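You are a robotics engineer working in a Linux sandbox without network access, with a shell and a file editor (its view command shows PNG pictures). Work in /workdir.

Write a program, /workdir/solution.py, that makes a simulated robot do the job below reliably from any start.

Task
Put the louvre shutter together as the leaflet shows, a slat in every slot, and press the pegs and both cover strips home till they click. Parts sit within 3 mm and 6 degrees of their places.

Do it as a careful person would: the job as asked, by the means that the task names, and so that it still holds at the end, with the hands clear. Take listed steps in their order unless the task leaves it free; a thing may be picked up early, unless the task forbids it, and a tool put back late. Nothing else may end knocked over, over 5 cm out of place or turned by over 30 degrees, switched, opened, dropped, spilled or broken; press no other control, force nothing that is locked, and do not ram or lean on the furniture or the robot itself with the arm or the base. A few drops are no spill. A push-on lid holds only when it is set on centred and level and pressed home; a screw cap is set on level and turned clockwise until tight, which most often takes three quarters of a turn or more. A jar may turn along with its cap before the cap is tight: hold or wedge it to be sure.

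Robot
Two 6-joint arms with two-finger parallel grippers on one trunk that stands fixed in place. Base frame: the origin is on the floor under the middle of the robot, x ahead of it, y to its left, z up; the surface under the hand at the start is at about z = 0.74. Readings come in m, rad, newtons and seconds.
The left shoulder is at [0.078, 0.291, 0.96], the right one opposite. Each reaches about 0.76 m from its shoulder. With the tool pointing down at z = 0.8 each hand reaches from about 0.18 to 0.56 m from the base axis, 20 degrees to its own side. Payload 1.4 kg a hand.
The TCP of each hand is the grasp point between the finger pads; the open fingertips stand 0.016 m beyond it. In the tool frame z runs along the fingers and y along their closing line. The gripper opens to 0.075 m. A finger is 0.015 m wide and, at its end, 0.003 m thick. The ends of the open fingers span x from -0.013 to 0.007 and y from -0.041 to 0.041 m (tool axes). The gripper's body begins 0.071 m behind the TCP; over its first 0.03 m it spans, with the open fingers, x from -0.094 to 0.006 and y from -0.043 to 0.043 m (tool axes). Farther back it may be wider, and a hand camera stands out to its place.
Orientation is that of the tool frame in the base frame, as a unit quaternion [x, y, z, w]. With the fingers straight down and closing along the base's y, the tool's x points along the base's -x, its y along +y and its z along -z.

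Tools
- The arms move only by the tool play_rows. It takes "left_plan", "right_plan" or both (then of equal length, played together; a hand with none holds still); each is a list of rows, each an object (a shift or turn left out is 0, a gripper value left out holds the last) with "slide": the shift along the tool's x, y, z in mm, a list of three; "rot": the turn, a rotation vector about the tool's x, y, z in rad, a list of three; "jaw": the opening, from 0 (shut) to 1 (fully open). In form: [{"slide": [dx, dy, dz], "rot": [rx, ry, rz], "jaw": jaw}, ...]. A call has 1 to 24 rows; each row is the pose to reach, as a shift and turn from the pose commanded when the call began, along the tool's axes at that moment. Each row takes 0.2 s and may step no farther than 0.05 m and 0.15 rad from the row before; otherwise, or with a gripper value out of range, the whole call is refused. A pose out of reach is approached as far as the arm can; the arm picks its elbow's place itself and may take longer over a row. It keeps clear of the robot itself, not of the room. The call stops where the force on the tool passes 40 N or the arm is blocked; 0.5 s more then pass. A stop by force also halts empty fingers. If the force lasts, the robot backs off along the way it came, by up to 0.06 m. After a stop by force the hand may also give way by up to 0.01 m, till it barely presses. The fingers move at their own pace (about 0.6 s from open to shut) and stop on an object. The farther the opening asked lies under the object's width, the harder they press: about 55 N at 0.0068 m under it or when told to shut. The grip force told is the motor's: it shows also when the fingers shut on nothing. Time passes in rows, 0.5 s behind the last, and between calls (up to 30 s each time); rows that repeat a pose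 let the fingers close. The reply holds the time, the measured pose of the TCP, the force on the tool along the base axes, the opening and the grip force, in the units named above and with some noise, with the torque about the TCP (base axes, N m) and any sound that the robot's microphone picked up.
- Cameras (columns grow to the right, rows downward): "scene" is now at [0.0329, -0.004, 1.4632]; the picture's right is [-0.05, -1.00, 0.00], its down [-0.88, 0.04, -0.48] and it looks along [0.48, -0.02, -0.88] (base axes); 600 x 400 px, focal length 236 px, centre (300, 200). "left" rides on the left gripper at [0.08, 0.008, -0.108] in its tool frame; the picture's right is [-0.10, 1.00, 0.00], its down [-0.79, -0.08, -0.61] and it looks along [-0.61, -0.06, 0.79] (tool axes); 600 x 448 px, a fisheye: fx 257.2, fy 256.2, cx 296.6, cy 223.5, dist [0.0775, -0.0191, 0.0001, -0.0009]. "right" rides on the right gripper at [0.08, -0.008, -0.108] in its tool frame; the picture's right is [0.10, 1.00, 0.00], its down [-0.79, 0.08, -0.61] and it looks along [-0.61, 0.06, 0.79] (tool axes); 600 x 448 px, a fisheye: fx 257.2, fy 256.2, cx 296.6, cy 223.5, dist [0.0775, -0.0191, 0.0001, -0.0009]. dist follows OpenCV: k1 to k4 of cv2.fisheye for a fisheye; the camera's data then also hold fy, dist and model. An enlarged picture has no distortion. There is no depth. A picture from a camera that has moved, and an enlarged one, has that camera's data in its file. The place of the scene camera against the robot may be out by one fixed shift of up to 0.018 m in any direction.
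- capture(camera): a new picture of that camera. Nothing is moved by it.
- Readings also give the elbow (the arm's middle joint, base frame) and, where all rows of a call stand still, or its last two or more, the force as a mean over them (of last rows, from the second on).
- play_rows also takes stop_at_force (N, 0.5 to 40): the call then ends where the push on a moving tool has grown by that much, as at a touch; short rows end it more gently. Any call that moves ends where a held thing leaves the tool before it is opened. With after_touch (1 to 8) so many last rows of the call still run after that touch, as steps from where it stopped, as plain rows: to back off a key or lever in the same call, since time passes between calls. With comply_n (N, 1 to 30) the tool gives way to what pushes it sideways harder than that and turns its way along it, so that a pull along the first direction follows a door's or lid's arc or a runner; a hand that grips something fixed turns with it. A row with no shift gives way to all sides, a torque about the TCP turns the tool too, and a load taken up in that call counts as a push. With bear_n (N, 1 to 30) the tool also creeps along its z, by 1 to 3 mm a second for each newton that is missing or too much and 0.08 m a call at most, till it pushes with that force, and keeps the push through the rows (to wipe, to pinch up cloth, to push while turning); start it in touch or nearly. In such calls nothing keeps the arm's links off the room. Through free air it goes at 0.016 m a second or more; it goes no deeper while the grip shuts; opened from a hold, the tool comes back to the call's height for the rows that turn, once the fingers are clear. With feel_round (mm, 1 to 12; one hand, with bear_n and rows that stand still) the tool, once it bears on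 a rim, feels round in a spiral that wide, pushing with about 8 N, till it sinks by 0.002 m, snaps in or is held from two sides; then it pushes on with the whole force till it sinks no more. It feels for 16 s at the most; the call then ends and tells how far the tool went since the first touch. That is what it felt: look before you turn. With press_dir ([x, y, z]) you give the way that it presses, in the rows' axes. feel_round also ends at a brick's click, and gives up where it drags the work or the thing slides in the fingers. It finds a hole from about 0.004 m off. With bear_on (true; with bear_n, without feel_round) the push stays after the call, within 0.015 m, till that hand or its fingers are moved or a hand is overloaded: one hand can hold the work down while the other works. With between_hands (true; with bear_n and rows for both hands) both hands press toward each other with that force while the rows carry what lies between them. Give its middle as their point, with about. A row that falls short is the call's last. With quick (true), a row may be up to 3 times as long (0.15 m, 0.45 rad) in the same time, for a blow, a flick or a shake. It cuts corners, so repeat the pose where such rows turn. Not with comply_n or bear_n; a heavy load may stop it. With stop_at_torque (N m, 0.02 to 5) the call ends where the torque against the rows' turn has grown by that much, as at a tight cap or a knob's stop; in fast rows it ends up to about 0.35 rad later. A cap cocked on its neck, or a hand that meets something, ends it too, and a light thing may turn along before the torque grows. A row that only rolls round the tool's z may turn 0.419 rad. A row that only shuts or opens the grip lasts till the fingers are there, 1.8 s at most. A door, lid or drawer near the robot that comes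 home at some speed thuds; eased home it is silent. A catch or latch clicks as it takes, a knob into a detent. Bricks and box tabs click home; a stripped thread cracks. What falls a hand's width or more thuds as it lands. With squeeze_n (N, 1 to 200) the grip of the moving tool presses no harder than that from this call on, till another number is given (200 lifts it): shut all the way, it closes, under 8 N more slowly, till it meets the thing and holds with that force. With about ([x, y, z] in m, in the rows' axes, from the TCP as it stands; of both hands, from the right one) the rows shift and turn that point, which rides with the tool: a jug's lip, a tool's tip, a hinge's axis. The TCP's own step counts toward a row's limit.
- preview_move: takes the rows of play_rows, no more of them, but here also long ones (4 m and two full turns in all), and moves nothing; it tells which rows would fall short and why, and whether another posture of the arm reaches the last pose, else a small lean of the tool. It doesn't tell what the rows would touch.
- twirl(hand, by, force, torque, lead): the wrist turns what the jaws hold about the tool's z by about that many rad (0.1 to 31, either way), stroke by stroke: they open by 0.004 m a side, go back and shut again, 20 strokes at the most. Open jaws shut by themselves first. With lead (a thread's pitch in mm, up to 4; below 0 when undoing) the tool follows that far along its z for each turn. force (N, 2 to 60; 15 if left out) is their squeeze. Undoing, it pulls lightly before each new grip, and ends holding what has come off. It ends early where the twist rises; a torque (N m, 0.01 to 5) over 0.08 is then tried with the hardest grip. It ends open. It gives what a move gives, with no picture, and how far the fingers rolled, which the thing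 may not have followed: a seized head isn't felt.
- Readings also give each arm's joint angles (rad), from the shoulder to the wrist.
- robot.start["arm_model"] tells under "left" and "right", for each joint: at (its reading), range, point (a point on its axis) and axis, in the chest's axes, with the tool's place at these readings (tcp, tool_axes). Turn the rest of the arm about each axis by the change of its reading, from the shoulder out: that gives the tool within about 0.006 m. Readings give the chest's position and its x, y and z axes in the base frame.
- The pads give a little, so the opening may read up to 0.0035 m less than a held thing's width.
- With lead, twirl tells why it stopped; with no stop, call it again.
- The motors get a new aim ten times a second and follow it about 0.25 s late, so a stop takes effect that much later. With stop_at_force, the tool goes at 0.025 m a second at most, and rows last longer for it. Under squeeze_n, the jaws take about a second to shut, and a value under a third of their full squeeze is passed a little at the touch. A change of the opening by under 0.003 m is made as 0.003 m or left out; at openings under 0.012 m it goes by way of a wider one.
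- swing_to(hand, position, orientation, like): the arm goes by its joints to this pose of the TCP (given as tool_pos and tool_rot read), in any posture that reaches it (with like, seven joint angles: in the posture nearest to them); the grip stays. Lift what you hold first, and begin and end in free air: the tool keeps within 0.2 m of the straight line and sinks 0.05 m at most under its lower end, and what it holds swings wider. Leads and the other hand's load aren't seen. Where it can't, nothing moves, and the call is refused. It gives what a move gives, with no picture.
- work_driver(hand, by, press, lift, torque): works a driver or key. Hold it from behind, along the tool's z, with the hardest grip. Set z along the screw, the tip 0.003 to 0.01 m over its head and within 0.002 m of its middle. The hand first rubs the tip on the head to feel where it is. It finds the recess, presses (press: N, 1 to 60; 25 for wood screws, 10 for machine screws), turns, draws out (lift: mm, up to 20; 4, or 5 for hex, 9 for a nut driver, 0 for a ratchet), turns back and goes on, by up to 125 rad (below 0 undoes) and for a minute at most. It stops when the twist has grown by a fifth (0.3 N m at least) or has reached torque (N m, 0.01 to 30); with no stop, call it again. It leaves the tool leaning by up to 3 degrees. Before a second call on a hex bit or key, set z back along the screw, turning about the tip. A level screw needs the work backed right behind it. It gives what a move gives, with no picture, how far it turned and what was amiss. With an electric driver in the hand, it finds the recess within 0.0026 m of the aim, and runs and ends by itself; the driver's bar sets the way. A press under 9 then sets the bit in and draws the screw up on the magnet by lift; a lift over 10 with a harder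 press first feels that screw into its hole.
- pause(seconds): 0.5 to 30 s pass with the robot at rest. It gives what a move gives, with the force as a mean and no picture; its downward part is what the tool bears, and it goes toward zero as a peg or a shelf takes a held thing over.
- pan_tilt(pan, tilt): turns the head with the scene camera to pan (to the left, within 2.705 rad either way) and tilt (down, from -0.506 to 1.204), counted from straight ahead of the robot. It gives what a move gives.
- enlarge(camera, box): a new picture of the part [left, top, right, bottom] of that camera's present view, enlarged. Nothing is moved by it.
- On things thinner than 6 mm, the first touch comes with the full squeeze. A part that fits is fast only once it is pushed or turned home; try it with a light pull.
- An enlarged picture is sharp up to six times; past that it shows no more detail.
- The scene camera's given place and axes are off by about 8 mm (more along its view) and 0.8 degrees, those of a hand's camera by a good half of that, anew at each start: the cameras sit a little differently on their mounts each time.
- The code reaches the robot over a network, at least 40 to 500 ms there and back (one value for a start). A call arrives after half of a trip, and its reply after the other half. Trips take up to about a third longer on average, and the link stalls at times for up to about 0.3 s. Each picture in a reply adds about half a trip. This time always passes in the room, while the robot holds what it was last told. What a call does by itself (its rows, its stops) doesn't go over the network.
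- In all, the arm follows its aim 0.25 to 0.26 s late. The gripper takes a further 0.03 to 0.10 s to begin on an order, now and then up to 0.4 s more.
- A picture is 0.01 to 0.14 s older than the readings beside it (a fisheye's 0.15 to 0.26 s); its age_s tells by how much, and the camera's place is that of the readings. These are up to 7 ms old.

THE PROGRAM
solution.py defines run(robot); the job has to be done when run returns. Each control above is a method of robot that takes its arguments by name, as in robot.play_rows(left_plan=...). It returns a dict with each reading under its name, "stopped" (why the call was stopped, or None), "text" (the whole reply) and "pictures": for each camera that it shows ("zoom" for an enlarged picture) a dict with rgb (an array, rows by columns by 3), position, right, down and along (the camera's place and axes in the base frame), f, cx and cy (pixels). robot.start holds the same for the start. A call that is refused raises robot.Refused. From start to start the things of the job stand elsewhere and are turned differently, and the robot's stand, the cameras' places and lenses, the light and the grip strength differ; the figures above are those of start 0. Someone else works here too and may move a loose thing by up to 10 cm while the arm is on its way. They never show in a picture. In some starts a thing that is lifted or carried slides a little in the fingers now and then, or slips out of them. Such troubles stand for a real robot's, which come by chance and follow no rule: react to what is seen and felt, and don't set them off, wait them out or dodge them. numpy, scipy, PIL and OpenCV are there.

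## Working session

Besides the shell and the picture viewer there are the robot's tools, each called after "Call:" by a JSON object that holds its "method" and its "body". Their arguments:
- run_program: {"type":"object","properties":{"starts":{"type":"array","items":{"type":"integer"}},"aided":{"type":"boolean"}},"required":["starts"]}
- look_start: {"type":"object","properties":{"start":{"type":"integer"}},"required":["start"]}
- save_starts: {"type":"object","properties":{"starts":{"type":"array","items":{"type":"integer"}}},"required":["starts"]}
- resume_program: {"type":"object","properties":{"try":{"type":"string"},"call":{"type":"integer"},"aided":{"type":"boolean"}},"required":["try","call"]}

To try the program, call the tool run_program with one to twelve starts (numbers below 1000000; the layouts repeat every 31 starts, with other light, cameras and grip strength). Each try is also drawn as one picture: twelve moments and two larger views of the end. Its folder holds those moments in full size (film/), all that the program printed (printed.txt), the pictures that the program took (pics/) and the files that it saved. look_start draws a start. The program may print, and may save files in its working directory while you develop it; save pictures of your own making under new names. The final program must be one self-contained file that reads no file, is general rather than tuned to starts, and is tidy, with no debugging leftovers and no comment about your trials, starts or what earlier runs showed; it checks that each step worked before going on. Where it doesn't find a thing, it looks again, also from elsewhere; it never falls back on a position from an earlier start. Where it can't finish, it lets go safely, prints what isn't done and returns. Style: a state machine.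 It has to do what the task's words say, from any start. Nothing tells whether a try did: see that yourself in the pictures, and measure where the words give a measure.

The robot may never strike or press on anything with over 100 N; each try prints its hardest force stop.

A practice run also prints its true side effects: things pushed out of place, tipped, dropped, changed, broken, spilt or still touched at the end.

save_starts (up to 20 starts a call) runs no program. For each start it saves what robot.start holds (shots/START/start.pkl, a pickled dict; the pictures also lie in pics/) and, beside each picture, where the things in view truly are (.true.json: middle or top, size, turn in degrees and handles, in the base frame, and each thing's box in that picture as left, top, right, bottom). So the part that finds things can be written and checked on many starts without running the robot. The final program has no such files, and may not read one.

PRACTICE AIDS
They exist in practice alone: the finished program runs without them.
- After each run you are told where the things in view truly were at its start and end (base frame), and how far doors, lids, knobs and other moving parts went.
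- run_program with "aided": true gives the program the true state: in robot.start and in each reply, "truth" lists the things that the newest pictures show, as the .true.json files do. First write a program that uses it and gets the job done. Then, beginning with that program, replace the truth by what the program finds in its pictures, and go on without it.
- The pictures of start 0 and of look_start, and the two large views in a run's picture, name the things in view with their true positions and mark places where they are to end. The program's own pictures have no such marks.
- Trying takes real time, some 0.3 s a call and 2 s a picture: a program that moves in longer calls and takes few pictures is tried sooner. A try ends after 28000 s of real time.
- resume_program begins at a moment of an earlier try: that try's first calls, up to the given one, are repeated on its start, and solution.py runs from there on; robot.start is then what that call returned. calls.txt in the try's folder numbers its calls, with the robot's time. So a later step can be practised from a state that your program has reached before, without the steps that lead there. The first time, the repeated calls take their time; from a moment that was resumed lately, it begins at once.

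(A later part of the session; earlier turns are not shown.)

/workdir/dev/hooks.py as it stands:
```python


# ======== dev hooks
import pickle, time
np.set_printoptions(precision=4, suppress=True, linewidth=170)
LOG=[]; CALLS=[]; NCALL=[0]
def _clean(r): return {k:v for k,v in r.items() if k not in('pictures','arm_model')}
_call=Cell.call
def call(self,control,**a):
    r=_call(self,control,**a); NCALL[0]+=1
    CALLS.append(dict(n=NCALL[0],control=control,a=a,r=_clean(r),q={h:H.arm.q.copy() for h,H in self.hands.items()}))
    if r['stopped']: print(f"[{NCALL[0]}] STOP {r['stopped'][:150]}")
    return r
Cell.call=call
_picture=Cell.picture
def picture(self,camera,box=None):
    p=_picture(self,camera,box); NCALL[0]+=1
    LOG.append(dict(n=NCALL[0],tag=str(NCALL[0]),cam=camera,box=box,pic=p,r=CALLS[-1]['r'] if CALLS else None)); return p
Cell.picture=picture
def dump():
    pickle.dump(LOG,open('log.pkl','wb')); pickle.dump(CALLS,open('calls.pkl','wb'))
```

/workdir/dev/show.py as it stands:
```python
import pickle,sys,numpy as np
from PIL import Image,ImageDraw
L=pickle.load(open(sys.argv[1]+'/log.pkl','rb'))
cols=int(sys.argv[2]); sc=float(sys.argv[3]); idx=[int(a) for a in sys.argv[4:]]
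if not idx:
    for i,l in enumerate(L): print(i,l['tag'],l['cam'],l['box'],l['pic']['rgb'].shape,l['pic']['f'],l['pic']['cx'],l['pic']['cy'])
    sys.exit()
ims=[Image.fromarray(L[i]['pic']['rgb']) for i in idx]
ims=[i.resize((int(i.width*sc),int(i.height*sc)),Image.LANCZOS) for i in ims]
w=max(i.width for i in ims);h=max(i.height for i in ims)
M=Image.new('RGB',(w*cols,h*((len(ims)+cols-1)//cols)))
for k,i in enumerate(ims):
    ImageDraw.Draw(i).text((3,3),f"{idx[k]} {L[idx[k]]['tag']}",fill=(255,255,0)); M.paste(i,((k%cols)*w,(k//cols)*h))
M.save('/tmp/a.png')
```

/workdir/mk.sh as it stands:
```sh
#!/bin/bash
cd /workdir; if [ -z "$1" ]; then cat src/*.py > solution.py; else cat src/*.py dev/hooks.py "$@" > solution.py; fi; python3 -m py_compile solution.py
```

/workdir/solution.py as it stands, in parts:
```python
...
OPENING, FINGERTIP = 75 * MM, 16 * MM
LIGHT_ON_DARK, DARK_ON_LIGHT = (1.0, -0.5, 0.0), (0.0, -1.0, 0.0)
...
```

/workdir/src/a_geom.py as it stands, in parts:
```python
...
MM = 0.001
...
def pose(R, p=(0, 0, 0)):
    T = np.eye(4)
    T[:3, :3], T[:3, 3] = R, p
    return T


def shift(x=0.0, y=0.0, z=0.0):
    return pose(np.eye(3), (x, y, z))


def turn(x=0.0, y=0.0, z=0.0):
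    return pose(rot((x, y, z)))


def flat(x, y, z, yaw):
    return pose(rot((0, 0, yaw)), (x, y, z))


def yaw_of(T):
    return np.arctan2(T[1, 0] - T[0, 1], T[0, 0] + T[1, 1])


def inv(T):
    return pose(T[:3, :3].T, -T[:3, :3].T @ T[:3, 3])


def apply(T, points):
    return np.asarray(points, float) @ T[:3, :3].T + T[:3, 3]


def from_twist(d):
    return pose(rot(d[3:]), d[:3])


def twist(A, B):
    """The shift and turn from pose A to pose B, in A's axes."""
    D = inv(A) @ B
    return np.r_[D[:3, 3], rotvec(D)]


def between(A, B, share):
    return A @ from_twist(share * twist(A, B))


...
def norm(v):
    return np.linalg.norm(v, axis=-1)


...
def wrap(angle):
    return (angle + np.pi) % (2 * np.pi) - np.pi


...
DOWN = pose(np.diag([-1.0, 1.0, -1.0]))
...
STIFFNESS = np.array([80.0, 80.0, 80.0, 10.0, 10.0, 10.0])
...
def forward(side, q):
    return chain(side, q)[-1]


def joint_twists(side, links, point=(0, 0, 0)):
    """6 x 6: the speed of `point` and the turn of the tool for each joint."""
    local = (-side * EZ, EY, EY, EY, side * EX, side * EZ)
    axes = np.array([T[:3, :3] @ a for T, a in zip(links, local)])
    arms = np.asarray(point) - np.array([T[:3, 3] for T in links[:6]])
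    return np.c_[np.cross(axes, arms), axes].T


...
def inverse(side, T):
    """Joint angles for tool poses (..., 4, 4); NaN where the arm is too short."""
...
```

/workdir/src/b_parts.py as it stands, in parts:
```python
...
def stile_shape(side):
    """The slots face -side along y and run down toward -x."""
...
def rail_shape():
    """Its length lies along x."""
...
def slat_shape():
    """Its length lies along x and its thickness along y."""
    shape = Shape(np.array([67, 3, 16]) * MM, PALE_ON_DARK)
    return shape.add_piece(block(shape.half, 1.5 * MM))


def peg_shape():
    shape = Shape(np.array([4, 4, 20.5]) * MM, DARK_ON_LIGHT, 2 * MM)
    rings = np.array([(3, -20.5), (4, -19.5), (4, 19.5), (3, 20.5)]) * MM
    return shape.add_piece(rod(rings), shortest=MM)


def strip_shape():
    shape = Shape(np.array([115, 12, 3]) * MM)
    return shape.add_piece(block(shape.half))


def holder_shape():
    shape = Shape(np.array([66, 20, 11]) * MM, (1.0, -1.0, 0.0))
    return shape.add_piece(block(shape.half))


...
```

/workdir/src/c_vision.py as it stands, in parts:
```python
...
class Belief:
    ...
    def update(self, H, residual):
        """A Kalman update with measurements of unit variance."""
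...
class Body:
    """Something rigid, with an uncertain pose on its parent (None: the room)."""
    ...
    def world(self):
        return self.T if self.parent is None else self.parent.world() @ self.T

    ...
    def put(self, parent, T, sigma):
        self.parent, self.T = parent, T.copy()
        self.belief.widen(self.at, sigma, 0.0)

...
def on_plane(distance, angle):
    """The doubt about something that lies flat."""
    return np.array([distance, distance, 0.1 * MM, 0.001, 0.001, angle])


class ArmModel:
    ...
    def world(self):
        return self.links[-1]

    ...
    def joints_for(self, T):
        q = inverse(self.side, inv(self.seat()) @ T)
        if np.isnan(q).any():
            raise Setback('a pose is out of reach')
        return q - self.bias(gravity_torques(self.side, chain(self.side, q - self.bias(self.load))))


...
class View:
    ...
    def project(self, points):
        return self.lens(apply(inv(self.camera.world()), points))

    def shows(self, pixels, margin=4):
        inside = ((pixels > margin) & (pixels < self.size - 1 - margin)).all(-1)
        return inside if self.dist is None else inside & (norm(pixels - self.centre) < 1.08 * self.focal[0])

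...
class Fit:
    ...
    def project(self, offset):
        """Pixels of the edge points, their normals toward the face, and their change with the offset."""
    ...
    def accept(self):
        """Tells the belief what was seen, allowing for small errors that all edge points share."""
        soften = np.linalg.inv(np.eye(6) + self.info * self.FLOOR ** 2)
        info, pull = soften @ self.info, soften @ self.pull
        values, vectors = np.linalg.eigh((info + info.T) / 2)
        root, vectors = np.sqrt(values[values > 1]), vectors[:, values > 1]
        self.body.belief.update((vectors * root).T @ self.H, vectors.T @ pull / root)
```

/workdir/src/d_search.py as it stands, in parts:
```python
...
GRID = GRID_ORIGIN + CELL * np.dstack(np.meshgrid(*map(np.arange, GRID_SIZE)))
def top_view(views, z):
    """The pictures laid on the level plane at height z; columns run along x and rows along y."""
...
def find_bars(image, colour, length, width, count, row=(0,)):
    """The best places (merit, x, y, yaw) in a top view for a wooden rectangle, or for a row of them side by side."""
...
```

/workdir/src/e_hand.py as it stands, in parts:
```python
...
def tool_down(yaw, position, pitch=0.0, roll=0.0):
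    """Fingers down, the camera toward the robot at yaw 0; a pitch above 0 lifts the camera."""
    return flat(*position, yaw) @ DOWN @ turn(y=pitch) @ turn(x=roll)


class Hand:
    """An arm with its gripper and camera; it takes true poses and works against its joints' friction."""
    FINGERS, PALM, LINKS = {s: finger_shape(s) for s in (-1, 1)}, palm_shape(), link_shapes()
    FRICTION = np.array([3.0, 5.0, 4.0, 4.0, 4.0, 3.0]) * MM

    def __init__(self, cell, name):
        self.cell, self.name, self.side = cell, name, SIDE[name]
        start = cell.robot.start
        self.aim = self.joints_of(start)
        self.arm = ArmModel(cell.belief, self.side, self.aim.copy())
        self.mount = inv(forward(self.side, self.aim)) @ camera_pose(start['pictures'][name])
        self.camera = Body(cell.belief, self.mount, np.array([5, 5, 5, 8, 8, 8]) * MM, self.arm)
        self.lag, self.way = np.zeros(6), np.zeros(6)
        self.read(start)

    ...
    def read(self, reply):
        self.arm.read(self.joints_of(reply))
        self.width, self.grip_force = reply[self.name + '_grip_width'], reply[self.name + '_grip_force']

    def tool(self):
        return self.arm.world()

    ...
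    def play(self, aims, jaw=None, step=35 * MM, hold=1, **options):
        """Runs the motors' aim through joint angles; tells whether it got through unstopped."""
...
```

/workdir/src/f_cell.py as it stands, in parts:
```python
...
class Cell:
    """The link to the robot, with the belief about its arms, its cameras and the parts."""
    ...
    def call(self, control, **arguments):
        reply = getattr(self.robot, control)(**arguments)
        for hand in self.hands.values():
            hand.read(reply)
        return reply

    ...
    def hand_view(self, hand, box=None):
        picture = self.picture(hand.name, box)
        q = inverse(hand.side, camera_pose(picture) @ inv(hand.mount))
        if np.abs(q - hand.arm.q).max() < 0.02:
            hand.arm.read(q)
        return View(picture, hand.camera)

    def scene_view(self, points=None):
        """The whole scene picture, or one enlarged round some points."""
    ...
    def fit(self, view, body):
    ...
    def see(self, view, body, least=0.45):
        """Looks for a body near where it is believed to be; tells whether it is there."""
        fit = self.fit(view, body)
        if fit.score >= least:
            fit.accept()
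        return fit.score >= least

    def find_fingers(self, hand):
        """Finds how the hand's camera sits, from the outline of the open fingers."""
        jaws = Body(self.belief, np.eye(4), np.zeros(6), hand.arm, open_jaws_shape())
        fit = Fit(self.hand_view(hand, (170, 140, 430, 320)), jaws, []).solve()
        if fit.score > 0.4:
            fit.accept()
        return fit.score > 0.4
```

View /tmp/a.png

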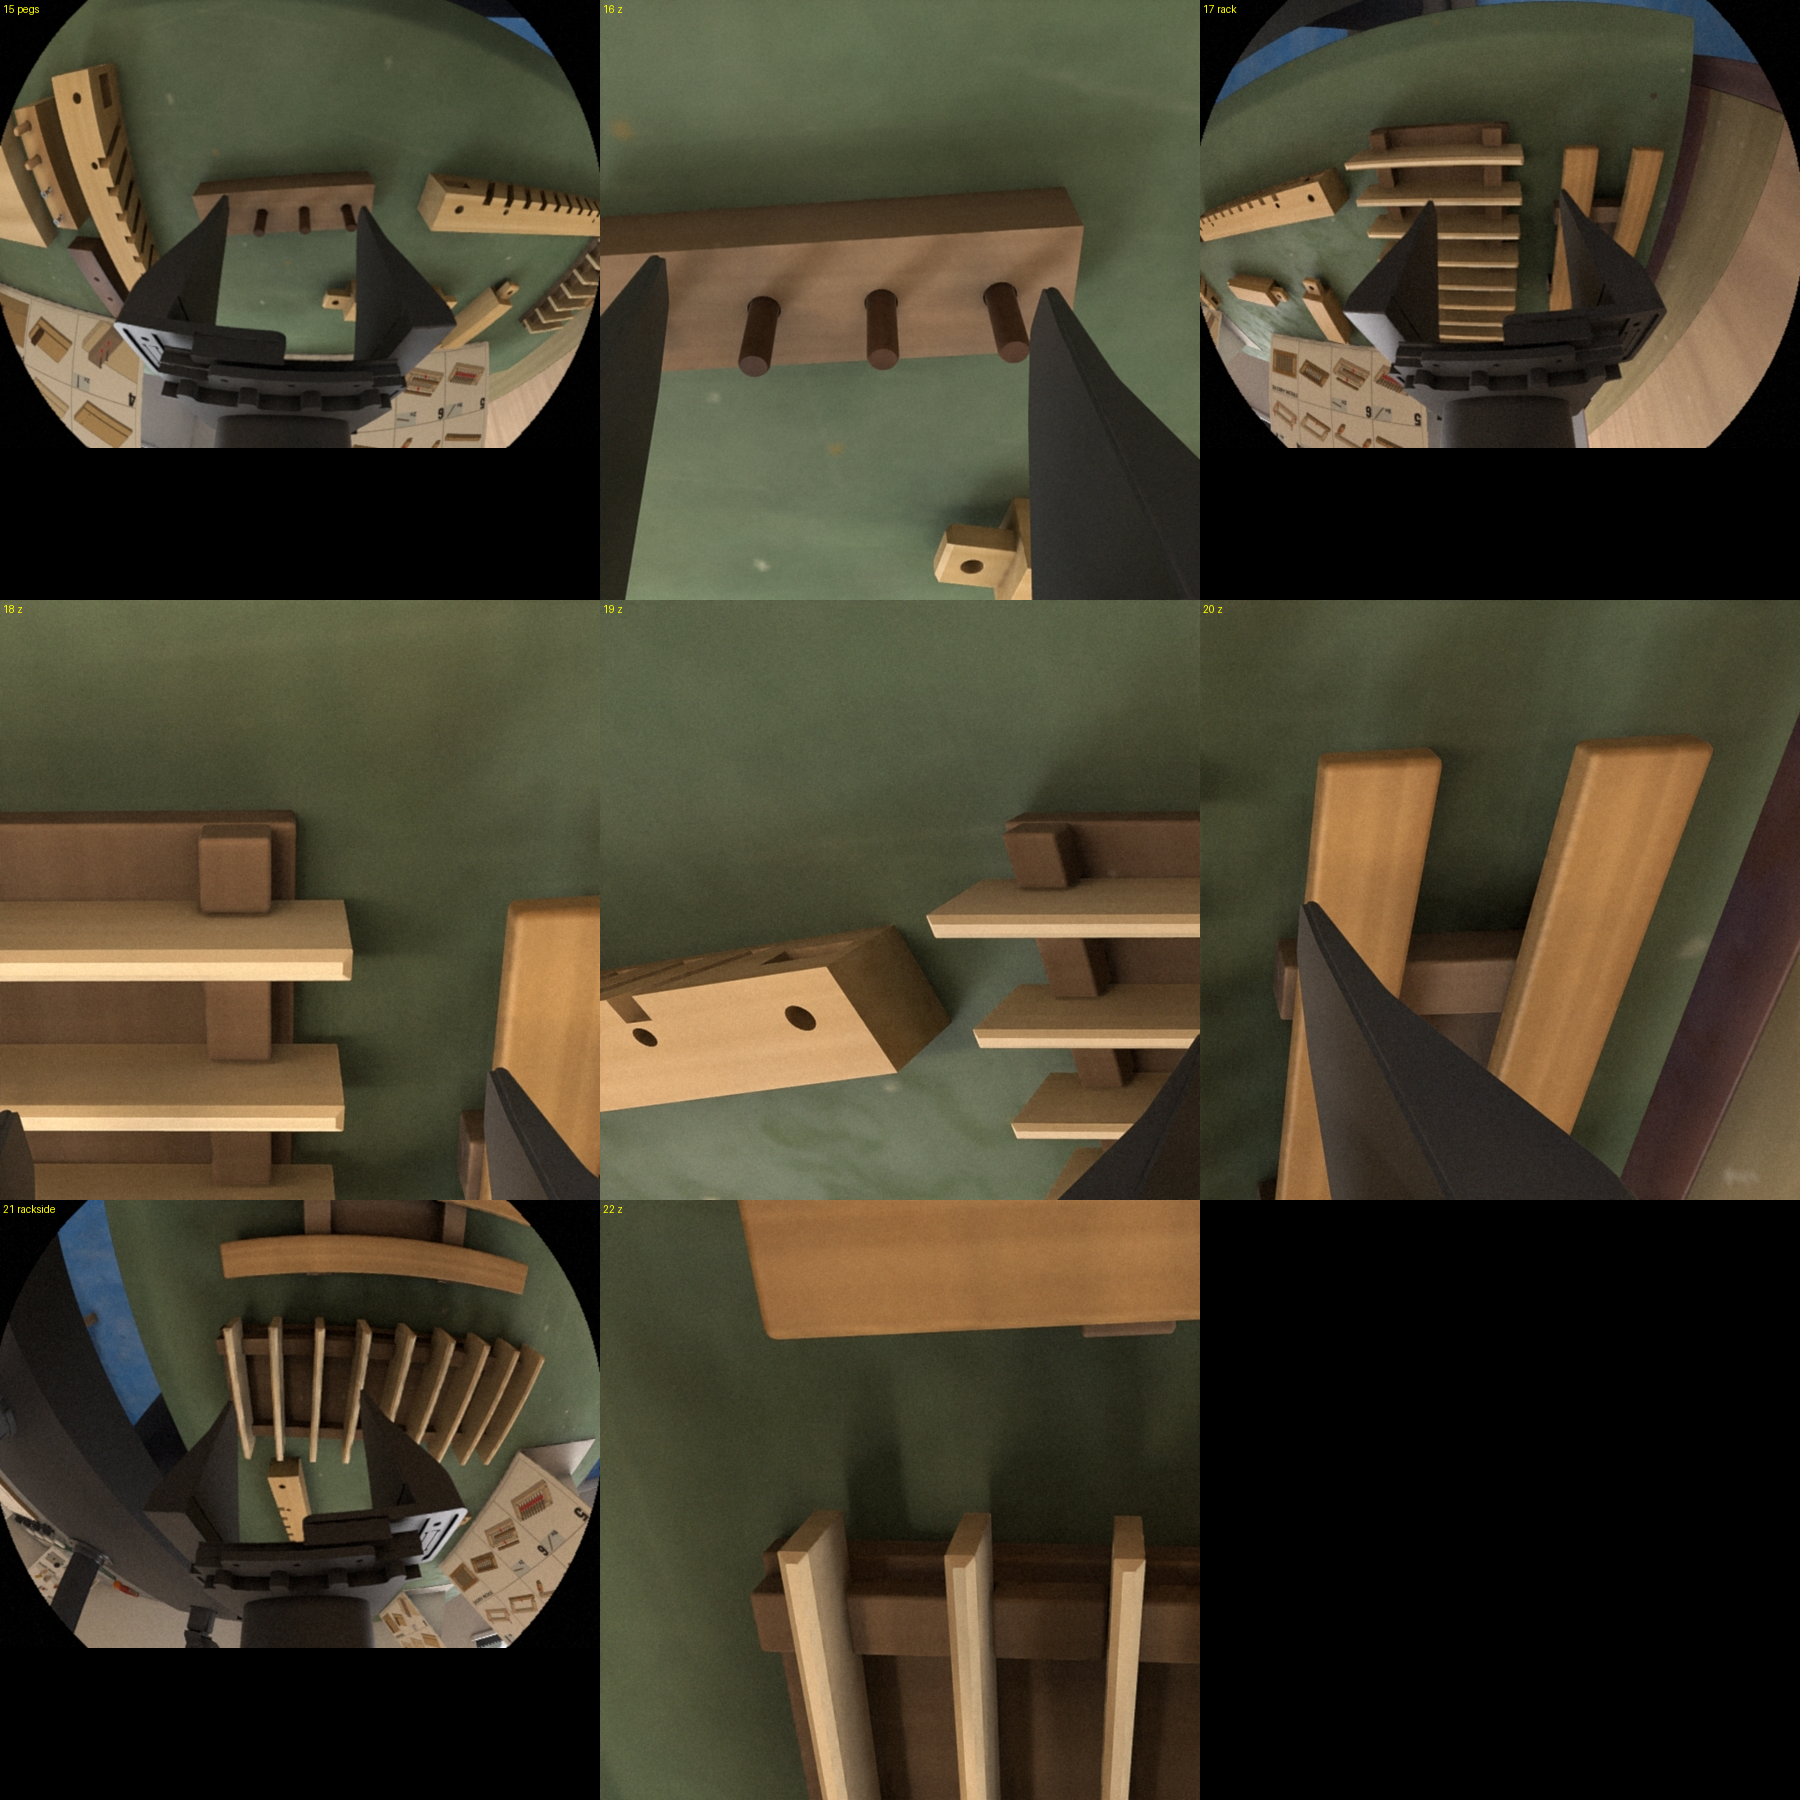

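```bash
cd /workdir; python3 - <<'E'
s=open('src/e_hand.py').read()
s=s.replace("FRICTION = np.array([3.0, 5.0, 4.0, 4.0, 4.0, 3.0]) * MM","FRICTION = np.array([2.0, 4.0, 1.5, 1.5, 2.5, 2.5]) * MM")
s=s.replace("self.lag, self.way = np.zeros(6), np.zeros(6)","self.lag, self.held, self.jaw = np.zeros(6), None, OPENING")
s+='''
    def move(self, poses, push=None, learn=0.5, **how):
        """Goes through true tool poses; `push` is a force in the room's axes that grows along them."""
        aims, last = [], self.arm.q
        for i, T in enumerate(poses):
            goal = self.arm.joints_for(T)
            aims.append(goal + self.lag + self.FRICTION * np.tanh((goal - last) / 0.0015))
            if push is not None:
                aims[-1] += self.yield_under(push) * (i + 1) / len(poses)
            last = goal
        through = self.play(aims, **how)
        if through and push is None:
            self.lag = np.clip(self.lag + learn * (last - self.arm.q), -0.06, 0.06)
        return through

    def yield_under(self, force):
        """How far the motors' aim has to lie beyond the joints for this force at the fingers."""
        return force @ joint_twists(self.side, self.arm.links, self.tool()[:3, 3])[:3] / STIFFNESS

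    def line(self, T, step=10 * MM, **how):
        """Goes straight to a pose."""
        d = twist(self.tool(), T)
        count = int(np.ceil(max(norm(d[:3]) / step, norm(d[3:]) / min(0.12, 10 * step), 1)))
        return self.move([between(self.tool(), T, (i + 1) / count) for i in range(count)], **how)

    def settle(self, T, within=0.5 * MM, tries=3):
        """Corrects in free air till the tool is that near to a pose."""
        for _ in range(tries):
            d = twist(self.tool(), T)
            if max(norm(d[:3]), 0.07 * norm(d[3:])) <= within:
                break
            self.line(T, 4 * MM)

    def grip(self, opening, **options):
        self.jaw = opening
        self.play([self.aim], jaw=opening, hold=2, **options)
'''
open('src/e_hand.py','w').write(s)
E
cat > dev/e7.py <<'E'
def park(c):
    h=c.left; A=forward(1,h.aim); P=tool_down(0,(.18,.3,1.0),-.15)
    h.play([inverse(1,between(A,P,t)) for t in np.linspace(.1,1,10)])
    h=c.right; q=inverse(-1,tool_down(0,(.2,-.3,1.02),-.15)); q[0]=-1.0; h.play([q])
def survey(c):
    c.call('pan_tilt',pan=-.08,tilt=1.0); c.call('pause',seconds=.5); c.scene_view()
    V=[c.scene_view([[x,y,.76] for x in (.2,.86) for y in ys]) for ys in ((-.1,.52),(-.64,-.02))]
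    def best(b): return max(V,key=lambda v:v.shows(v.project(apply(b.world(),b.shape.vertices))).mean())
    im=top_view(V+[c.overview],.772)
    for name,shapes,l,n in (('rail',[rail_shape()],.12,2),('stile',[stile_shape(1),stile_shape(-1)],.31,2)):
        for m,x,y,yaw in find_bars(im,LIGHT_ON_DARK,l,.036,n):
            b=Body(c.belief,flat(x,y,.756,yaw),on_plane(.004,.03),shape=shapes[0],name=name); res=[]
            for k,sh in enumerate(shapes):
                for fl in range(len(shapes)):
                    b.shape=sh; b.T=flat(x,y,.756,yaw+np.pi*fl); f=c.fit(best(b),b); res.append((f.score,k,b.T,f))
            res.sort(key=lambda r:-r[0]); sc,k,b.T,f=res[0]; b.shape=shapes[k]; b.kind=k; print(name,k,round(sc,2),b.T[:2,3],round(np.degrees(yaw_of(b.T))))
            if sc>.35: f.accept(); c.parts.append(b)
    m,x,y,yaw=find_bars(top_view(V,.784),(0,1,0),.134,.006,1,.033*np.arange(-4,5))[0]
    yaw=wrap(yaw-np.pi) if np.sin(yaw)>0 else yaw
    c.rack=Body(c.belief,flat(x,y,.768,yaw),on_plane(.003,.02)); sh=slat_shape()
    c.slats=[Body(c.belief,shift(y=.033*k),np.array([1.5,.5,.2,20,2,8])*MM,c.rack,sh,'slat') for k in range(-4,5)]; c.parts+=c.slats
    print('slats',[c.see(V[0],b,.3) for b in c.slats])
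    im=top_view(V,.765); im[GRID[...,1]<y+.07]=0; c.strips=[]
    for m,x,y,yaw in find_bars(im,LIGHT_ON_DARK,.23,.024,2):
        b=Body(c.belief,flat(x,y,.762,wrap(2*yaw)/2),np.array([4,4,5,2,2,30])*MM,shape=strip_shape(),name='strip'); c.parts.append(b); c.strips.append(b); print('strip',m,x,y,c.see(V[0],b))
    m,x,y,yaw=find_bars(top_view(V,.762),(1,-1,0),.132,.04,1)[0]
    c.holder=Body(c.belief,flat(x,y,.751,yaw),on_plane(.003,.03),shape=holder_shape(),name='holder'); c.parts.append(c.holder); print('holder',x,y,c.see(V[1],c.holder))
    sh=peg_shape(); c.pegs=[Body(c.belief,shift(x=.032*k-.048,z=.0145),np.array([.3,.3,.3,15,15,0])*MM,c.holder,sh,'peg') for k in range(4)]; c.parts+=c.pegs
def swing(h,T,**k):
    a=h.arm.q; b=h.arm.joints_for(T); h.play([b+h.lag],hold=2,**k); h.lag+=.7*(b-h.arm.q)
def look(c,h,parts=None,box=None,pr=True):
    v=c.hand_view(h,box); P=parts or c.parts
    F=sorted([c.fit(v,b) for b in P],key=lambda f:-f.score*np.sqrt(f.count)); o=[]
    for f in F:
        if f.count<15: continue
        f=c.fit(v,f.body); o.append(f'{f.body.name}:{f.score:.2f}/{f.count}/{norm(f.offset[:3])*1e3:.1f}')
        if f.score>.45: f.accept()
    if pr: print(NCALL[0],' '.join(o))
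    return v
def err(h,T): 
    d=twist(T,h.tool()); return np.round(d*1e3,1)
def save_state(c,name='state'):
    r=c.robot; c.robot=None; pickle.dump((c,NCALL[0]),open(f'{name}_{NCALL[0]}.pkl','wb')); c.robot=r
E
cat > dev/x1.py <<'E'
def run(robot):
    import os
    print(os.getcwd(), os.path.exists('/workdir/mk.sh'), __name__)
    c=Cell(robot)
    try:
        park(c); survey(c)
        for h in (c.left,c.right): print(c.find_fingers(h))
        h=c.left
        swing(h,tool_down(0,(.4,.1,.88))); look(c,h,c.parts[:4])
        s=min(c.strips,key=lambda b:b.T[1,3]); p=s.T[:3,3]
        swing(h,tool_down(0,(p[0]-.06,p[1]-.03,.88),-.15)); look(c,h,c.slats+c.strips)
        swing(h,tool_down(-1.2,(p[0]-.05,p[1]-.06,.85),.1)); look(c,h,c.slats+c.strips)
        T=tool_down(yaw_of(s.T),s.T[:3,3]+(0,0,.05),-.3); swing(h,T); look(c,h,c.slats+c.strips)
        c.hand_view(h,(200,60,400,260))
        print([ (b.T[:3,3],yaw_of(b.T)) for b in c.strips])
        rng=np.random.default_rng(0)
        for k in range(12):
            U=T@from_twist(rng.normal(size=6)*[2,2,2,10,10,10]*MM*(1 if k<8 else .4)); o=[]
            for j in range(3): h.line(U,.004); o.append(err(h,U))
            print(*o)
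        print(h.lag)
        try: save_state(c)
        except Exception as e: print('save',e)
    finally: dump()
E
./mk.sh dev/e7.py dev/x1.py
```

```text
(no output)
```

Call:
{"method": "run_program", "body": {"starts": [16], "aided": true}}

```text
start 16: the program ran to its end; ended at 86 s after 54 calls; force stops 0; side effects: none; picture: runs/016_start16/film.png
truly, at the start (base frame, m): slotted stile middle [0.646, -0.199, 0.756], turned -88.0 degrees; slotted stile middle [0.514, -0.484, 0.756], turned 0.0 degrees; tenoned rail middle [0.411, -0.194, 0.756], turned 11.0 degrees; tenoned rail middle [0.496, -0.08, 0.756], turned 6.0 degrees; louvre slat middle [0.413, 0.152, 0.768], turned -3.0 degrees; louvre slat middle [0.446, 0.151, 0.768], turned -3.0 degrees; louvre slat middle [0.479, 0.149, 0.768], turned -3.0 degrees; louvre slat middle [0.512, 0.148, 0.768], turned -3.0 degrees; louvre slat middle [0.545, 0.147, 0.768], turned -3.0 degrees; louvre slat middle [0.578, 0.145, 0.768], turned -3.0 degrees; louvre slat middle [0.611, 0.144, 0.768], turned -3.0 degrees; louvre slat middle [0.644, 0.142, 0.768], turned -3.0 degrees; louvre slat middle [0.677, 0.141, 0.768], turned -3.0 degrees; walnut peg middle [0.419, -0.342, 0.765], turned 123.0 degrees; walnut peg middle [0.437, -0.368, 0.765], turned 123.0 degrees; walnut peg middle [0.454, -0.395, 0.765], turned 123.0 degrees
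truly, at the end (base frame, m): slotted stile middle [0.646, -0.199, 0.756], turned -88.0 degrees; slotted stile middle [0.514, -0.484, 0.756], turned 0.0 degrees; tenoned rail middle [0.411, -0.194, 0.756], turned 11.0 degrees; tenoned rail middle [0.496, -0.08, 0.756], turned 6.0 degrees; louvre slat middle [0.413, 0.152, 0.768], turned -3.0 degrees; louvre slat middle [0.446, 0.151, 0.768], turned -3.0 degrees; louvre slat middle [0.479, 0.149, 0.768], turned -3.0 degrees; louvre slat middle [0.512, 0.148, 0.768], turned -3.0 degrees; louvre slat middle [0.545, 0.147, 0.768], turned -3.0 degrees; louvre slat middle [0.578, 0.145, 0.768], turned -3.0 degrees; louvre slat middle [0.611, 0.144, 0.768], turned -3.0 degrees; louvre slat middle [0.644, 0.142, 0.768], turned -3.0 degrees; louvre slat middle [0.677, 0.141, 0.768], turned -3.0 degrees; walnut peg middle [0.419, -0.342, 0.765], turned 123.0 degrees; walnut peg middle [0.437, -0.368, 0.765], turned 123.0 degrees; walnut peg middle [0.454, -0.395, 0.765], turned 123.0 degrees
l 0 0.88 [ 0.418 -0.203] 102
rail 0 0.94 [ 0.5054 -0.0861] 94
stile 1 0.88 [ 0.523 -0.499] 0
stile 0 0.92 [ 0.6574 -0.2089] -89
slats [np.True_, np.True_, np.True_, np.True_, np.True_, np.True_, np.True_, np.True_, np.True_]
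strip 0.9830707311630249 0.5387758814701763 0.3334911554065074 True
strip 0.980064868927002 0.5321108627292697 0.277889199279197 True
holder 0.4444172230218606 -0.38813790651784785 True
True
True
11 rail:0.88/216/4.9 rail:0.94/185/1.0 stile:0.85/214/0.9 stile:0.68/124/0.2
13 strip:0.75/251/7.7 slat:0.86/150/1.0 strip:0.76/173/2.6 slat:0.75/132/1.6 slat:0.68/150/0.7 slat:0.69/150/0.3 slat:0.70/150/0.4 slat:0.59/103/0.7 slat:0.95/55/0.6 slat:0.83/58/0.3 slat:0.84/54/0.3
15 strip:0.88/166/3.8 strip:0.66/178/1.8 slat:0.62/126/3.0 slat:0.70/150/1.3 slat:0.65/150/0.7 slat:0.71/124/0.5 slat:0.74/78/0.8 slat:0.68/92/0.4 slat:0.97/42/0.6 slat:0.61/48/0.4 slat:0.76/41/0.4
17 strip:0.89/138/2.6 strip:0.68/175/2.8 slat:0.78/150/1.4 slat:0.89/100/0.2 slat:0.72/150/0.2 slat:0.70/150/0.2 slat:0.83/72/0.1 slat:0.75/55/0.2 slat:0.74/39/0.2 slat:0.59/37/0.2
[(array([0.5332, 0.3292, 0.7697]), np.float64(-0.12779337012957234)), (array([0.5278, 0.2745, 0.7681]), np.float64(-0.12916143317774126))]
[-0.1  1.2 -0.1 -0.4 -3.1 -3.6] [ 0.8 -0.3  0.3 -0.9 -0.6  0. ] [ 0.9  0.4  0.2  0.4 -0.6 -2.2]
[-0.7 -0.6  1.2  5.3 -1.4 -0.8] [ 1.  -0.6  0.   2.7  4.   0.1] [ 1.2  0.5 -0.1 -3.8  4.7 -4.5]
[ -1.6   0.9  -1.6  -4.4 -12.5   0. ] [-0.5  0.3 -0.4  0.4 -0.7 -0.3] [-0.8  0.3 -0.4  0.3 -1.6 -0.3]
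[ 0.3 -1.   1.3 -3.8  2.5 -0.8] [-0.  -1.1  0.4 -3.8  1.  -0.6] [ 0.5  0.9  0.1  1.5 -0.2  0.1]
[-0.1  0.3  0.3  5.2 -0.6  1.8] [-0.1  0.3  0.3  5.2 -0.6  1.8] [ 1.3 -0.3  0.1 -2.3  5.7 -1.6]
[-0.6  0.3 -2.  -2.1 -4.3 -1.3] [-1.2 -0.2 -2.  -1.9 -5.7 -2.3] [-0.8 -0.2 -1.6 -1.7 -4.6 -0.2]
[-0.6 -0.1 -0.4 -1.1  3.2 -2.1] [-0.6 -0.4 -0.4 -0.7  3.2 -1.7] [ 1.4  0.1  2.1 -1.   2.9  5. ]
[ 0.3 -0.1 -0.2  2.7 -0.1  0.8] [ 0.  -0.5 -0.4  1.3 -0.6  2.4] [-0.6  0.1  0.1  0.5 -3.5 -2.9]
[ 1.  -0.2  0.8  0.1  6.2  3.2] [ 1.1 -0.3  1.   0.1  6.8  1.3] [-0.4 -0.7  1.1 -1.  -3.4 -0.6]
[ 0.6  0.8 -0.3 -3.  -0.3  3.2] [ 0.3 -0.3 -0.2  0.  -1.2  2.5] [ 0.5  0.4 -0.3  3.3 -1.3 -2.8]
[-1.2  0.8 -0.1  1.  -3.3 -1.5] [-0.8  0.5 -0.3  0.9 -1.5 -0.7] [-0.8  0.5 -0.3  0.9 -1.5 -0.7]
[-0.4 -0.4  0.3  3.9  2.9 -3.8] [ 1.  -0.5  0.6 -0.8  1.2 -4.1] [1.7 0.5 0.5 0.9 3.7 0.5]
[ 0.0016 -0.0024  0.0014 -0.0032  0.0015 -0.0006]
save Can't pickle <class '<run_path>.Cell'>: import of module '<run_path>' failed
```

```bash
cd /workdir; head -3 runs/016_start16/printed.txt; head -30 runs/016_start16/calls.txt | cut -c1-200; python3 dev/show.py runs/016_start16 3 1 0 1 6 7 8 9
```

```text
/workdir/runs/016_start16 True <run_path>
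rail 0 0.88 [ 0.418 -0.203] 102
rail 0 0.94 [ 0.5054 -0.0861] 94
1 2.9 s play_rows
2 6.4 s play_rows
3 7.7 s pan_tilt
4 8.9 s pause
5 9.1 s capture
6 9.3 s enlarge
7 9.6 s enlarge
8 26.3 s enlarge
9 26.8 s enlarge
10 30.6 s play_rows
11 30.8 s capture
12 33.7 s play_rows
13 33.9 s capture
14 38.9 s play_rows
15 39.0 s capture
16 43.4 s play_rows
17 43.6 s capture
18 45.3 s enlarge
19 46.5 s play_rows
20 47.5 s play_rows
21 48.6 s play_rows
22 49.7 s play_rows
23 50.8 s play_rows
24 51.9 s play_rows
25 53.4 s play_rows
26 54.5 s play_rows
27 55.5 s play_rows
28 56.8 s play_rows
29 57.9 s play_rows
30 59.2 s play_rows
```

View /tmp/a.png

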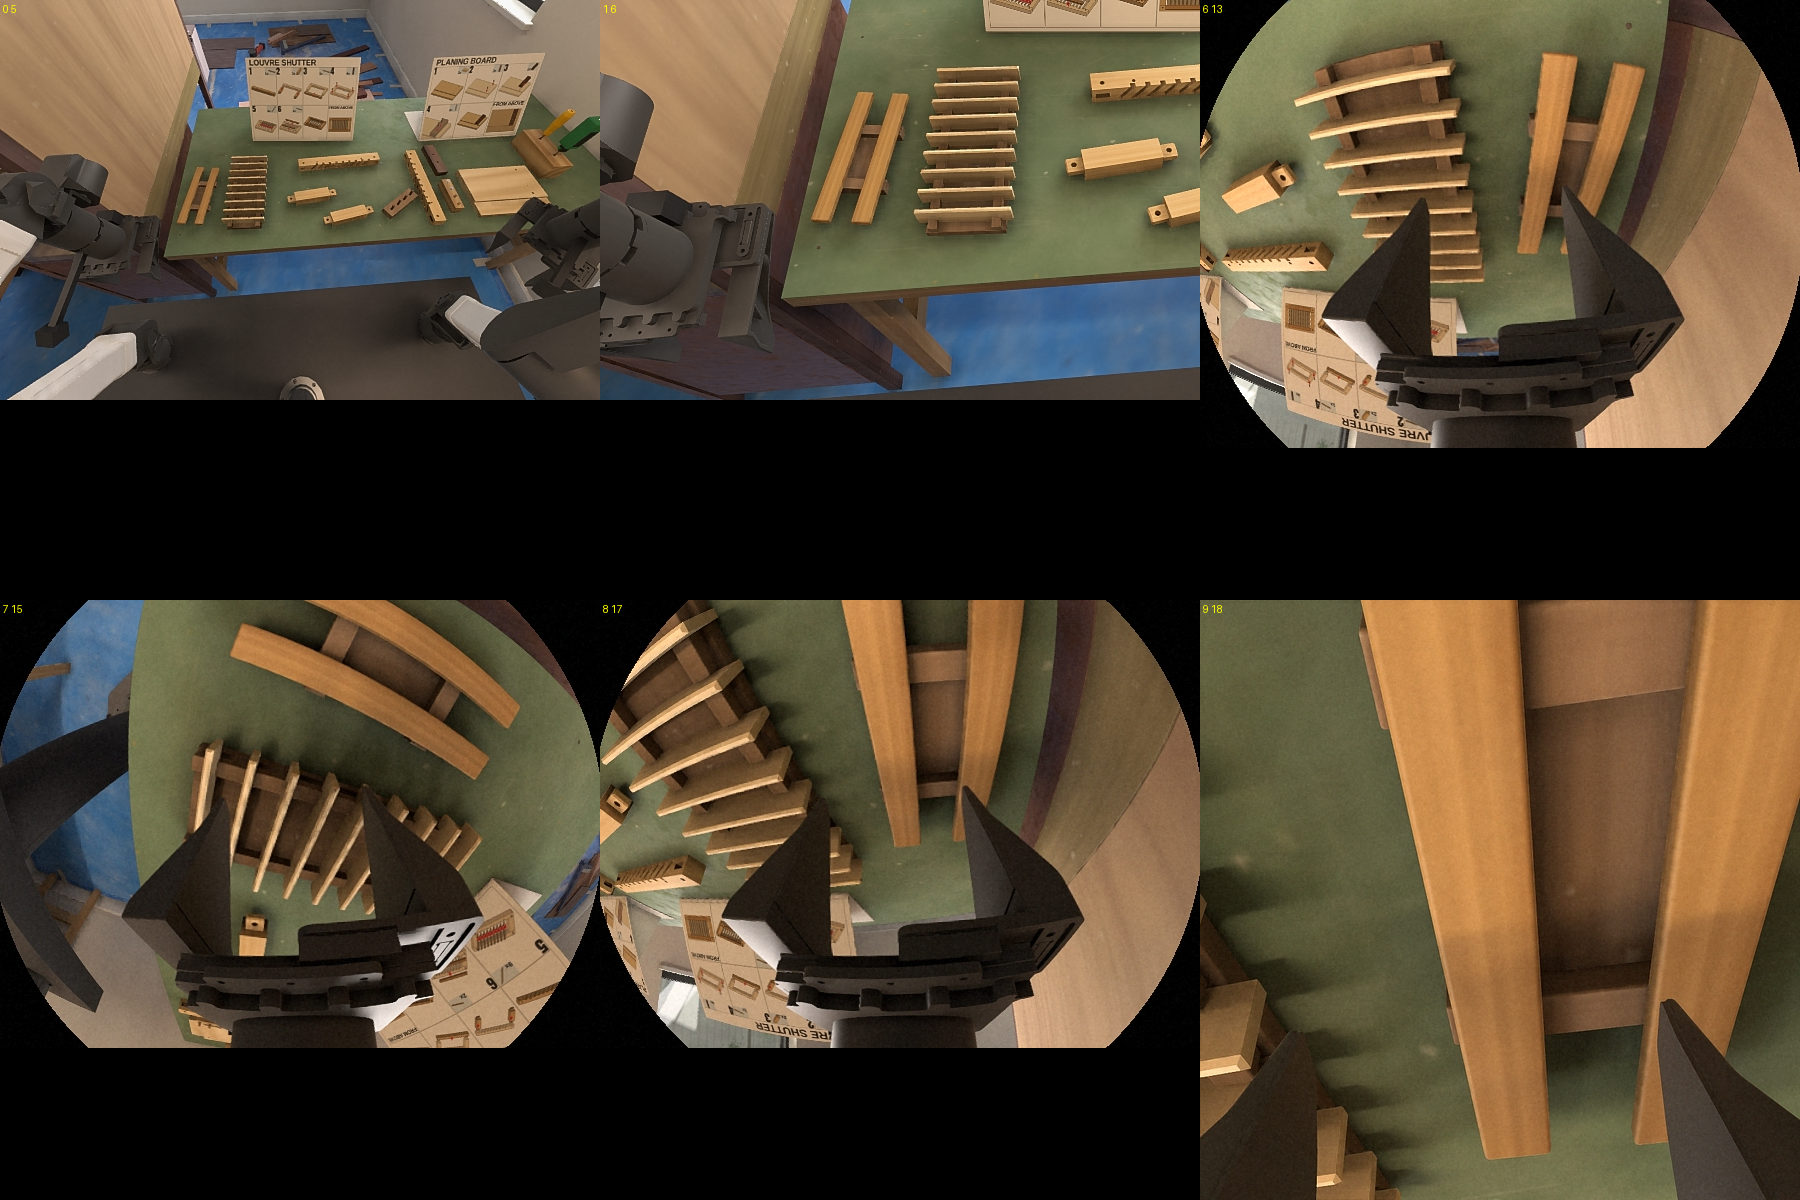

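```bash
cd /workdir; cat >> dev/hooks.py <<'E'
import sys,types,builtins,traceback
_OUT=open('out.txt','w',buffering=1)
def print(*a,**k): builtins.print(*a,**k,file=_OUT)
def _alias():
    m=types.ModuleType('<run_path>'); m.__dict__.update(globals()); sys.modules['<run_path>']=m
def save_state(c,name='state'):
    _alias(); r=c.robot; c.robot=None; pickle.dump((c,NCALL[0]),open(f'{name}_{NCALL[0]}.pkl','wb')); c.robot=r
def load_state(robot,fn):
    _alias(); c,NCALL[0]=pickle.load(open(fn,'rb')); c.robot=robot; return c
E
python3 - <<'E'
s=open('/workdir/dev/e7.py').read()
s=s[:s.index('def save_state')]
s=s.replace("flat(x,y,.762,wrap(2*yaw)/2),np.array([4,4,5,2,2,30])","flat(x,y,.769,wrap(2*yaw)/2),np.array([4,4,3,2,2,30])")
s+='''
def say(h,tag=''):
    r=CALLS[-1]['r']; print(NCALL[0],tag,'tcp',np.round(h.tool()[:3,3]*1e3,1),'F',r[h.name+'_force'],'w',h.width,h.grip_force,r['stopped'] or '', [l for l in r['text'].splitlines() if 'ound' in l or 'click' in l or 'thud' in l])
def grasp(c,h,b,G,opening,parts=None,up=.04,squeeze=200):
    swing(h,shift(z=up+.03)@b.world()@G,jaw=OPENING); h.line(shift(z=up)@b.world()@G,hold=2); look(c,h,parts)
    h.line(shift(z=.02)@b.world()@G,jaw=opening,hold=2); h.settle(shift(z=.02)@b.world()@G,.001,2); h.line(b.world()@G,.004); print('err',err(h,b.world()@G))
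    h.grip(0,squeeze_n=squeeze); say(h,'gripped'); print('err',err(h,b.world()@G))
    b.put(h.arm,inv(h.tool())@b.world(),np.array([1.5,1.5,1.5,30,30,30])*MM); h.held=b
def release(c,h,opening):
    b=h.held; b.put(None,b.world(),np.array([2,2,1,10,10,20])*MM); h.held=None; h.grip(opening)
'''
open('/workdir/dev/e7.py','w').write(s)
E
cat > dev/x1.py <<'E'
def run(robot):
    c=Cell(robot)
    try:
        park(c); survey(c)
        for h in (c.left,c.right): print(c.find_fingers(h))
        h=c.left; r=c.right; home=r.aim.copy(); lhome=h.aim.copy()
        swing(h,tool_down(0,(.4,.1,.88))); look(c,h,c.parts[:4]); h.play([lhome])
        swing(r,tool_down(0,(.4,-.15,.88))); look(c,r,c.parts[:4]); save_state(c)
        s=min(c.strips,key=lambda b:b.T[1,3]); p=s.T[:3,3]
        swing(h,tool_down(0,(p[0]-.06,p[1]-.03,.88),-.15)); look(c,h,c.slats+c.strips)
        grasp(c,h,s,shift(z=.003+.016-.007)@DOWN@turn(y=-.25),.04,c.slats+c.strips); T0=h.tool()
        h.line(shift(z=.1)@T0,hold=2); look(c,h,[s])
        swing(h,tool_down(0,(.40,.12,.88),0,-1.3)); print(h.tool()); 
        swing(r,tool_down(0,(.40,-.02,.93))); v=c.hand_view(r); c.scene_view(apply(s.world(),s.shape.vertices*1.2))
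        for x in (-.085,.085):
            u=v.project(apply(s.world(),[x,0,0])); c.hand_view(r,np.r_[u-50,u+50])
        save_state(c)
        swing(r,tool_down(0,(.4,-.25,.9)))
        swing(h,shift(z=.1)@T0); h.line(shift(z=.01)@T0); h.line(T0,.002); release(c,h,.04); h.line(shift(z=.1)@T0)
        b=c.slats[0]; print(b.world())
        grasp(c,h,b,shift(z=.016+.016-.014)@turn(z=0)@DOWN,.022,c.slats); T0=h.tool()
        h.line(shift(z=.1)@T0,hold=2); look(c,h,[b]); c.hand_view(h,(200,0,400,200))
        h.line(shift(z=.02)@T0);h.settle(shift(z=.02)@T0); h.line(T0,.002); say(h); release(c,h,.022); h.line(shift(z=.1)@T0)
        b=c.pegs[1]; G=inv(b.world())@tool_down(0,b.world()[:3,3]+(0,0,.0205+.016-.008))
        grasp(c,r,b,G,.02,[c.holder]+c.pegs); T0=r.tool(); r.line(shift(z=.03)@T0,.005); r.line(shift(z=.1)@T0,hold=2); c.hand_view(r); c.hand_view(r,(250,140,350,240))
        swing(r,tool_down(0,(.40,-.12,.87),0,1.3)); swing(h,tool_down(0,(.40,.0,.91))); v=c.hand_view(h); u=v.project(b.world()[:3,3]); c.hand_view(h,np.r_[u-50,u+50]); save_state(c)
    except Exception: print(traceback.format_exc())
    finally: dump()
E
./mk.sh dev/e7.py dev/x1.py; python3 - <<'E'
exec(open('/workdir/dev/lib.py').read())
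for sd,T in ((1,tool_down(0,(.40,.12,.88),0,-1.3)),(-1,tool_down(0,(.40,-.12,.87),0,1.3))): print(T[:3,2],inverse(sd,T))
E
```

```text
[ 0.      0.9636 -0.2675] [0.725     nan    nan    nan 2.3763 1.2776]
[ 0.     -0.9636 -0.2675] [0.725     nan    nan    nan 2.3763 1.2776]
```

```bash
cd /workdir; sed -i 's/(.40,.12,.88),0,-1.3/(.40,.10,.88),0,1.3/; s/(.40,-.12,.87),0,1.3/(.40,-.10,.87),0,-1.3/' dev/x1.py; ./mk.sh dev/e7.py dev/x1.py; python3 - <<'E'
exec(open('/workdir/dev/lib.py').read())
for sd,T in ((1,tool_down(0,(.40,.10,.88),0,1.3)),(-1,tool_down(0,(.40,-.10,.87),0,-1.3))): print(T[:3,2],inverse(sd,T))
E
```

```text
[ 0.     -0.9636 -0.2675] [0.1032 0.6504 1.9341 0.2018 0.2893 0.3693]
[ 0.      0.9636 -0.2675] [0.1032 0.6775 1.9385 0.1703 0.2893 0.3693]
```

Call:
{"method": "run_program", "body": {"starts": [16], "aided": true}}

```text
start 16: the program ran to its end; ended at 145 s after 71 calls; force stops 0; side effects: lv peg is still touched; picture: runs/017_start16/film.png
truly, at the start (base frame, m): slotted stile middle [0.646, -0.199, 0.756], turned -88.0 degrees; slotted stile middle [0.514, -0.484, 0.756], turned 0.0 degrees; tenoned rail middle [0.411, -0.194, 0.756], turned 11.0 degrees; tenoned rail middle [0.496, -0.08, 0.756], turned 6.0 degrees; louvre slat middle [0.413, 0.152, 0.768], turned -3.0 degrees; louvre slat middle [0.446, 0.151, 0.768], turned -3.0 degrees; louvre slat middle [0.479, 0.149, 0.768], turned -3.0 degrees; louvre slat middle [0.512, 0.148, 0.768], turned -3.0 degrees; louvre slat middle [0.545, 0.147, 0.768], turned -3.0 degrees; louvre slat middle [0.578, 0.145, 0.768], turned -3.0 degrees; louvre slat middle [0.611, 0.144, 0.768], turned -3.0 degrees; louvre slat middle [0.644, 0.142, 0.768], turned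 -3.0 degrees; louvre slat middle [0.677, 0.141, 0.768], turned -3.0 degrees; walnut peg middle [0.419, -0.342, 0.765], turned 123.0 degrees; walnut peg middle [0.437, -0.368, 0.765], turned 123.0 degrees; walnut peg middle [0.454, -0.395, 0.765], turned 123.0 degrees
truly, at the end (base frame, m): slotted stile middle [0.646, -0.199, 0.756], turned -88.0 degrees; slotted stile middle [0.514, -0.484, 0.756], turned 0.0 degrees; tenoned rail middle [0.411, -0.194, 0.756], turned 11.0 degrees; tenoned rail middle [0.496, -0.08, 0.756], turned 6.0 degrees; louvre slat middle [0.413, 0.152, 0.768], turned -3.0 degrees; louvre slat middle [0.446, 0.151, 0.768], turned -3.0 degrees; louvre slat middle [0.479, 0.15, 0.768], turned -3.0 degrees; louvre slat middle [0.512, 0.148, 0.768], turned -3.0 degrees; louvre slat middle [0.545, 0.147, 0.768], turned -3.0 degrees; louvre slat middle [0.578, 0.145, 0.768], turned -3.0 degrees; louvre slat middle [0.61, 0.144, 0.768], turned -3.0 degrees; louvre slat middle [0.643, 0.142, 0.768], turned -3.0 degrees; louvre slat middle [0.676, 0.141, 0.768], turned -3.0 degrees; walnut peg middle [0.418, -0.34, 0.765], turned 123.0 degrees; walnut peg middle [0.436, -0.367, 0.765], turned 123.0 degrees; walnut peg middle [0.406, -0.07, 0.858], turned 159.0 degrees
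```

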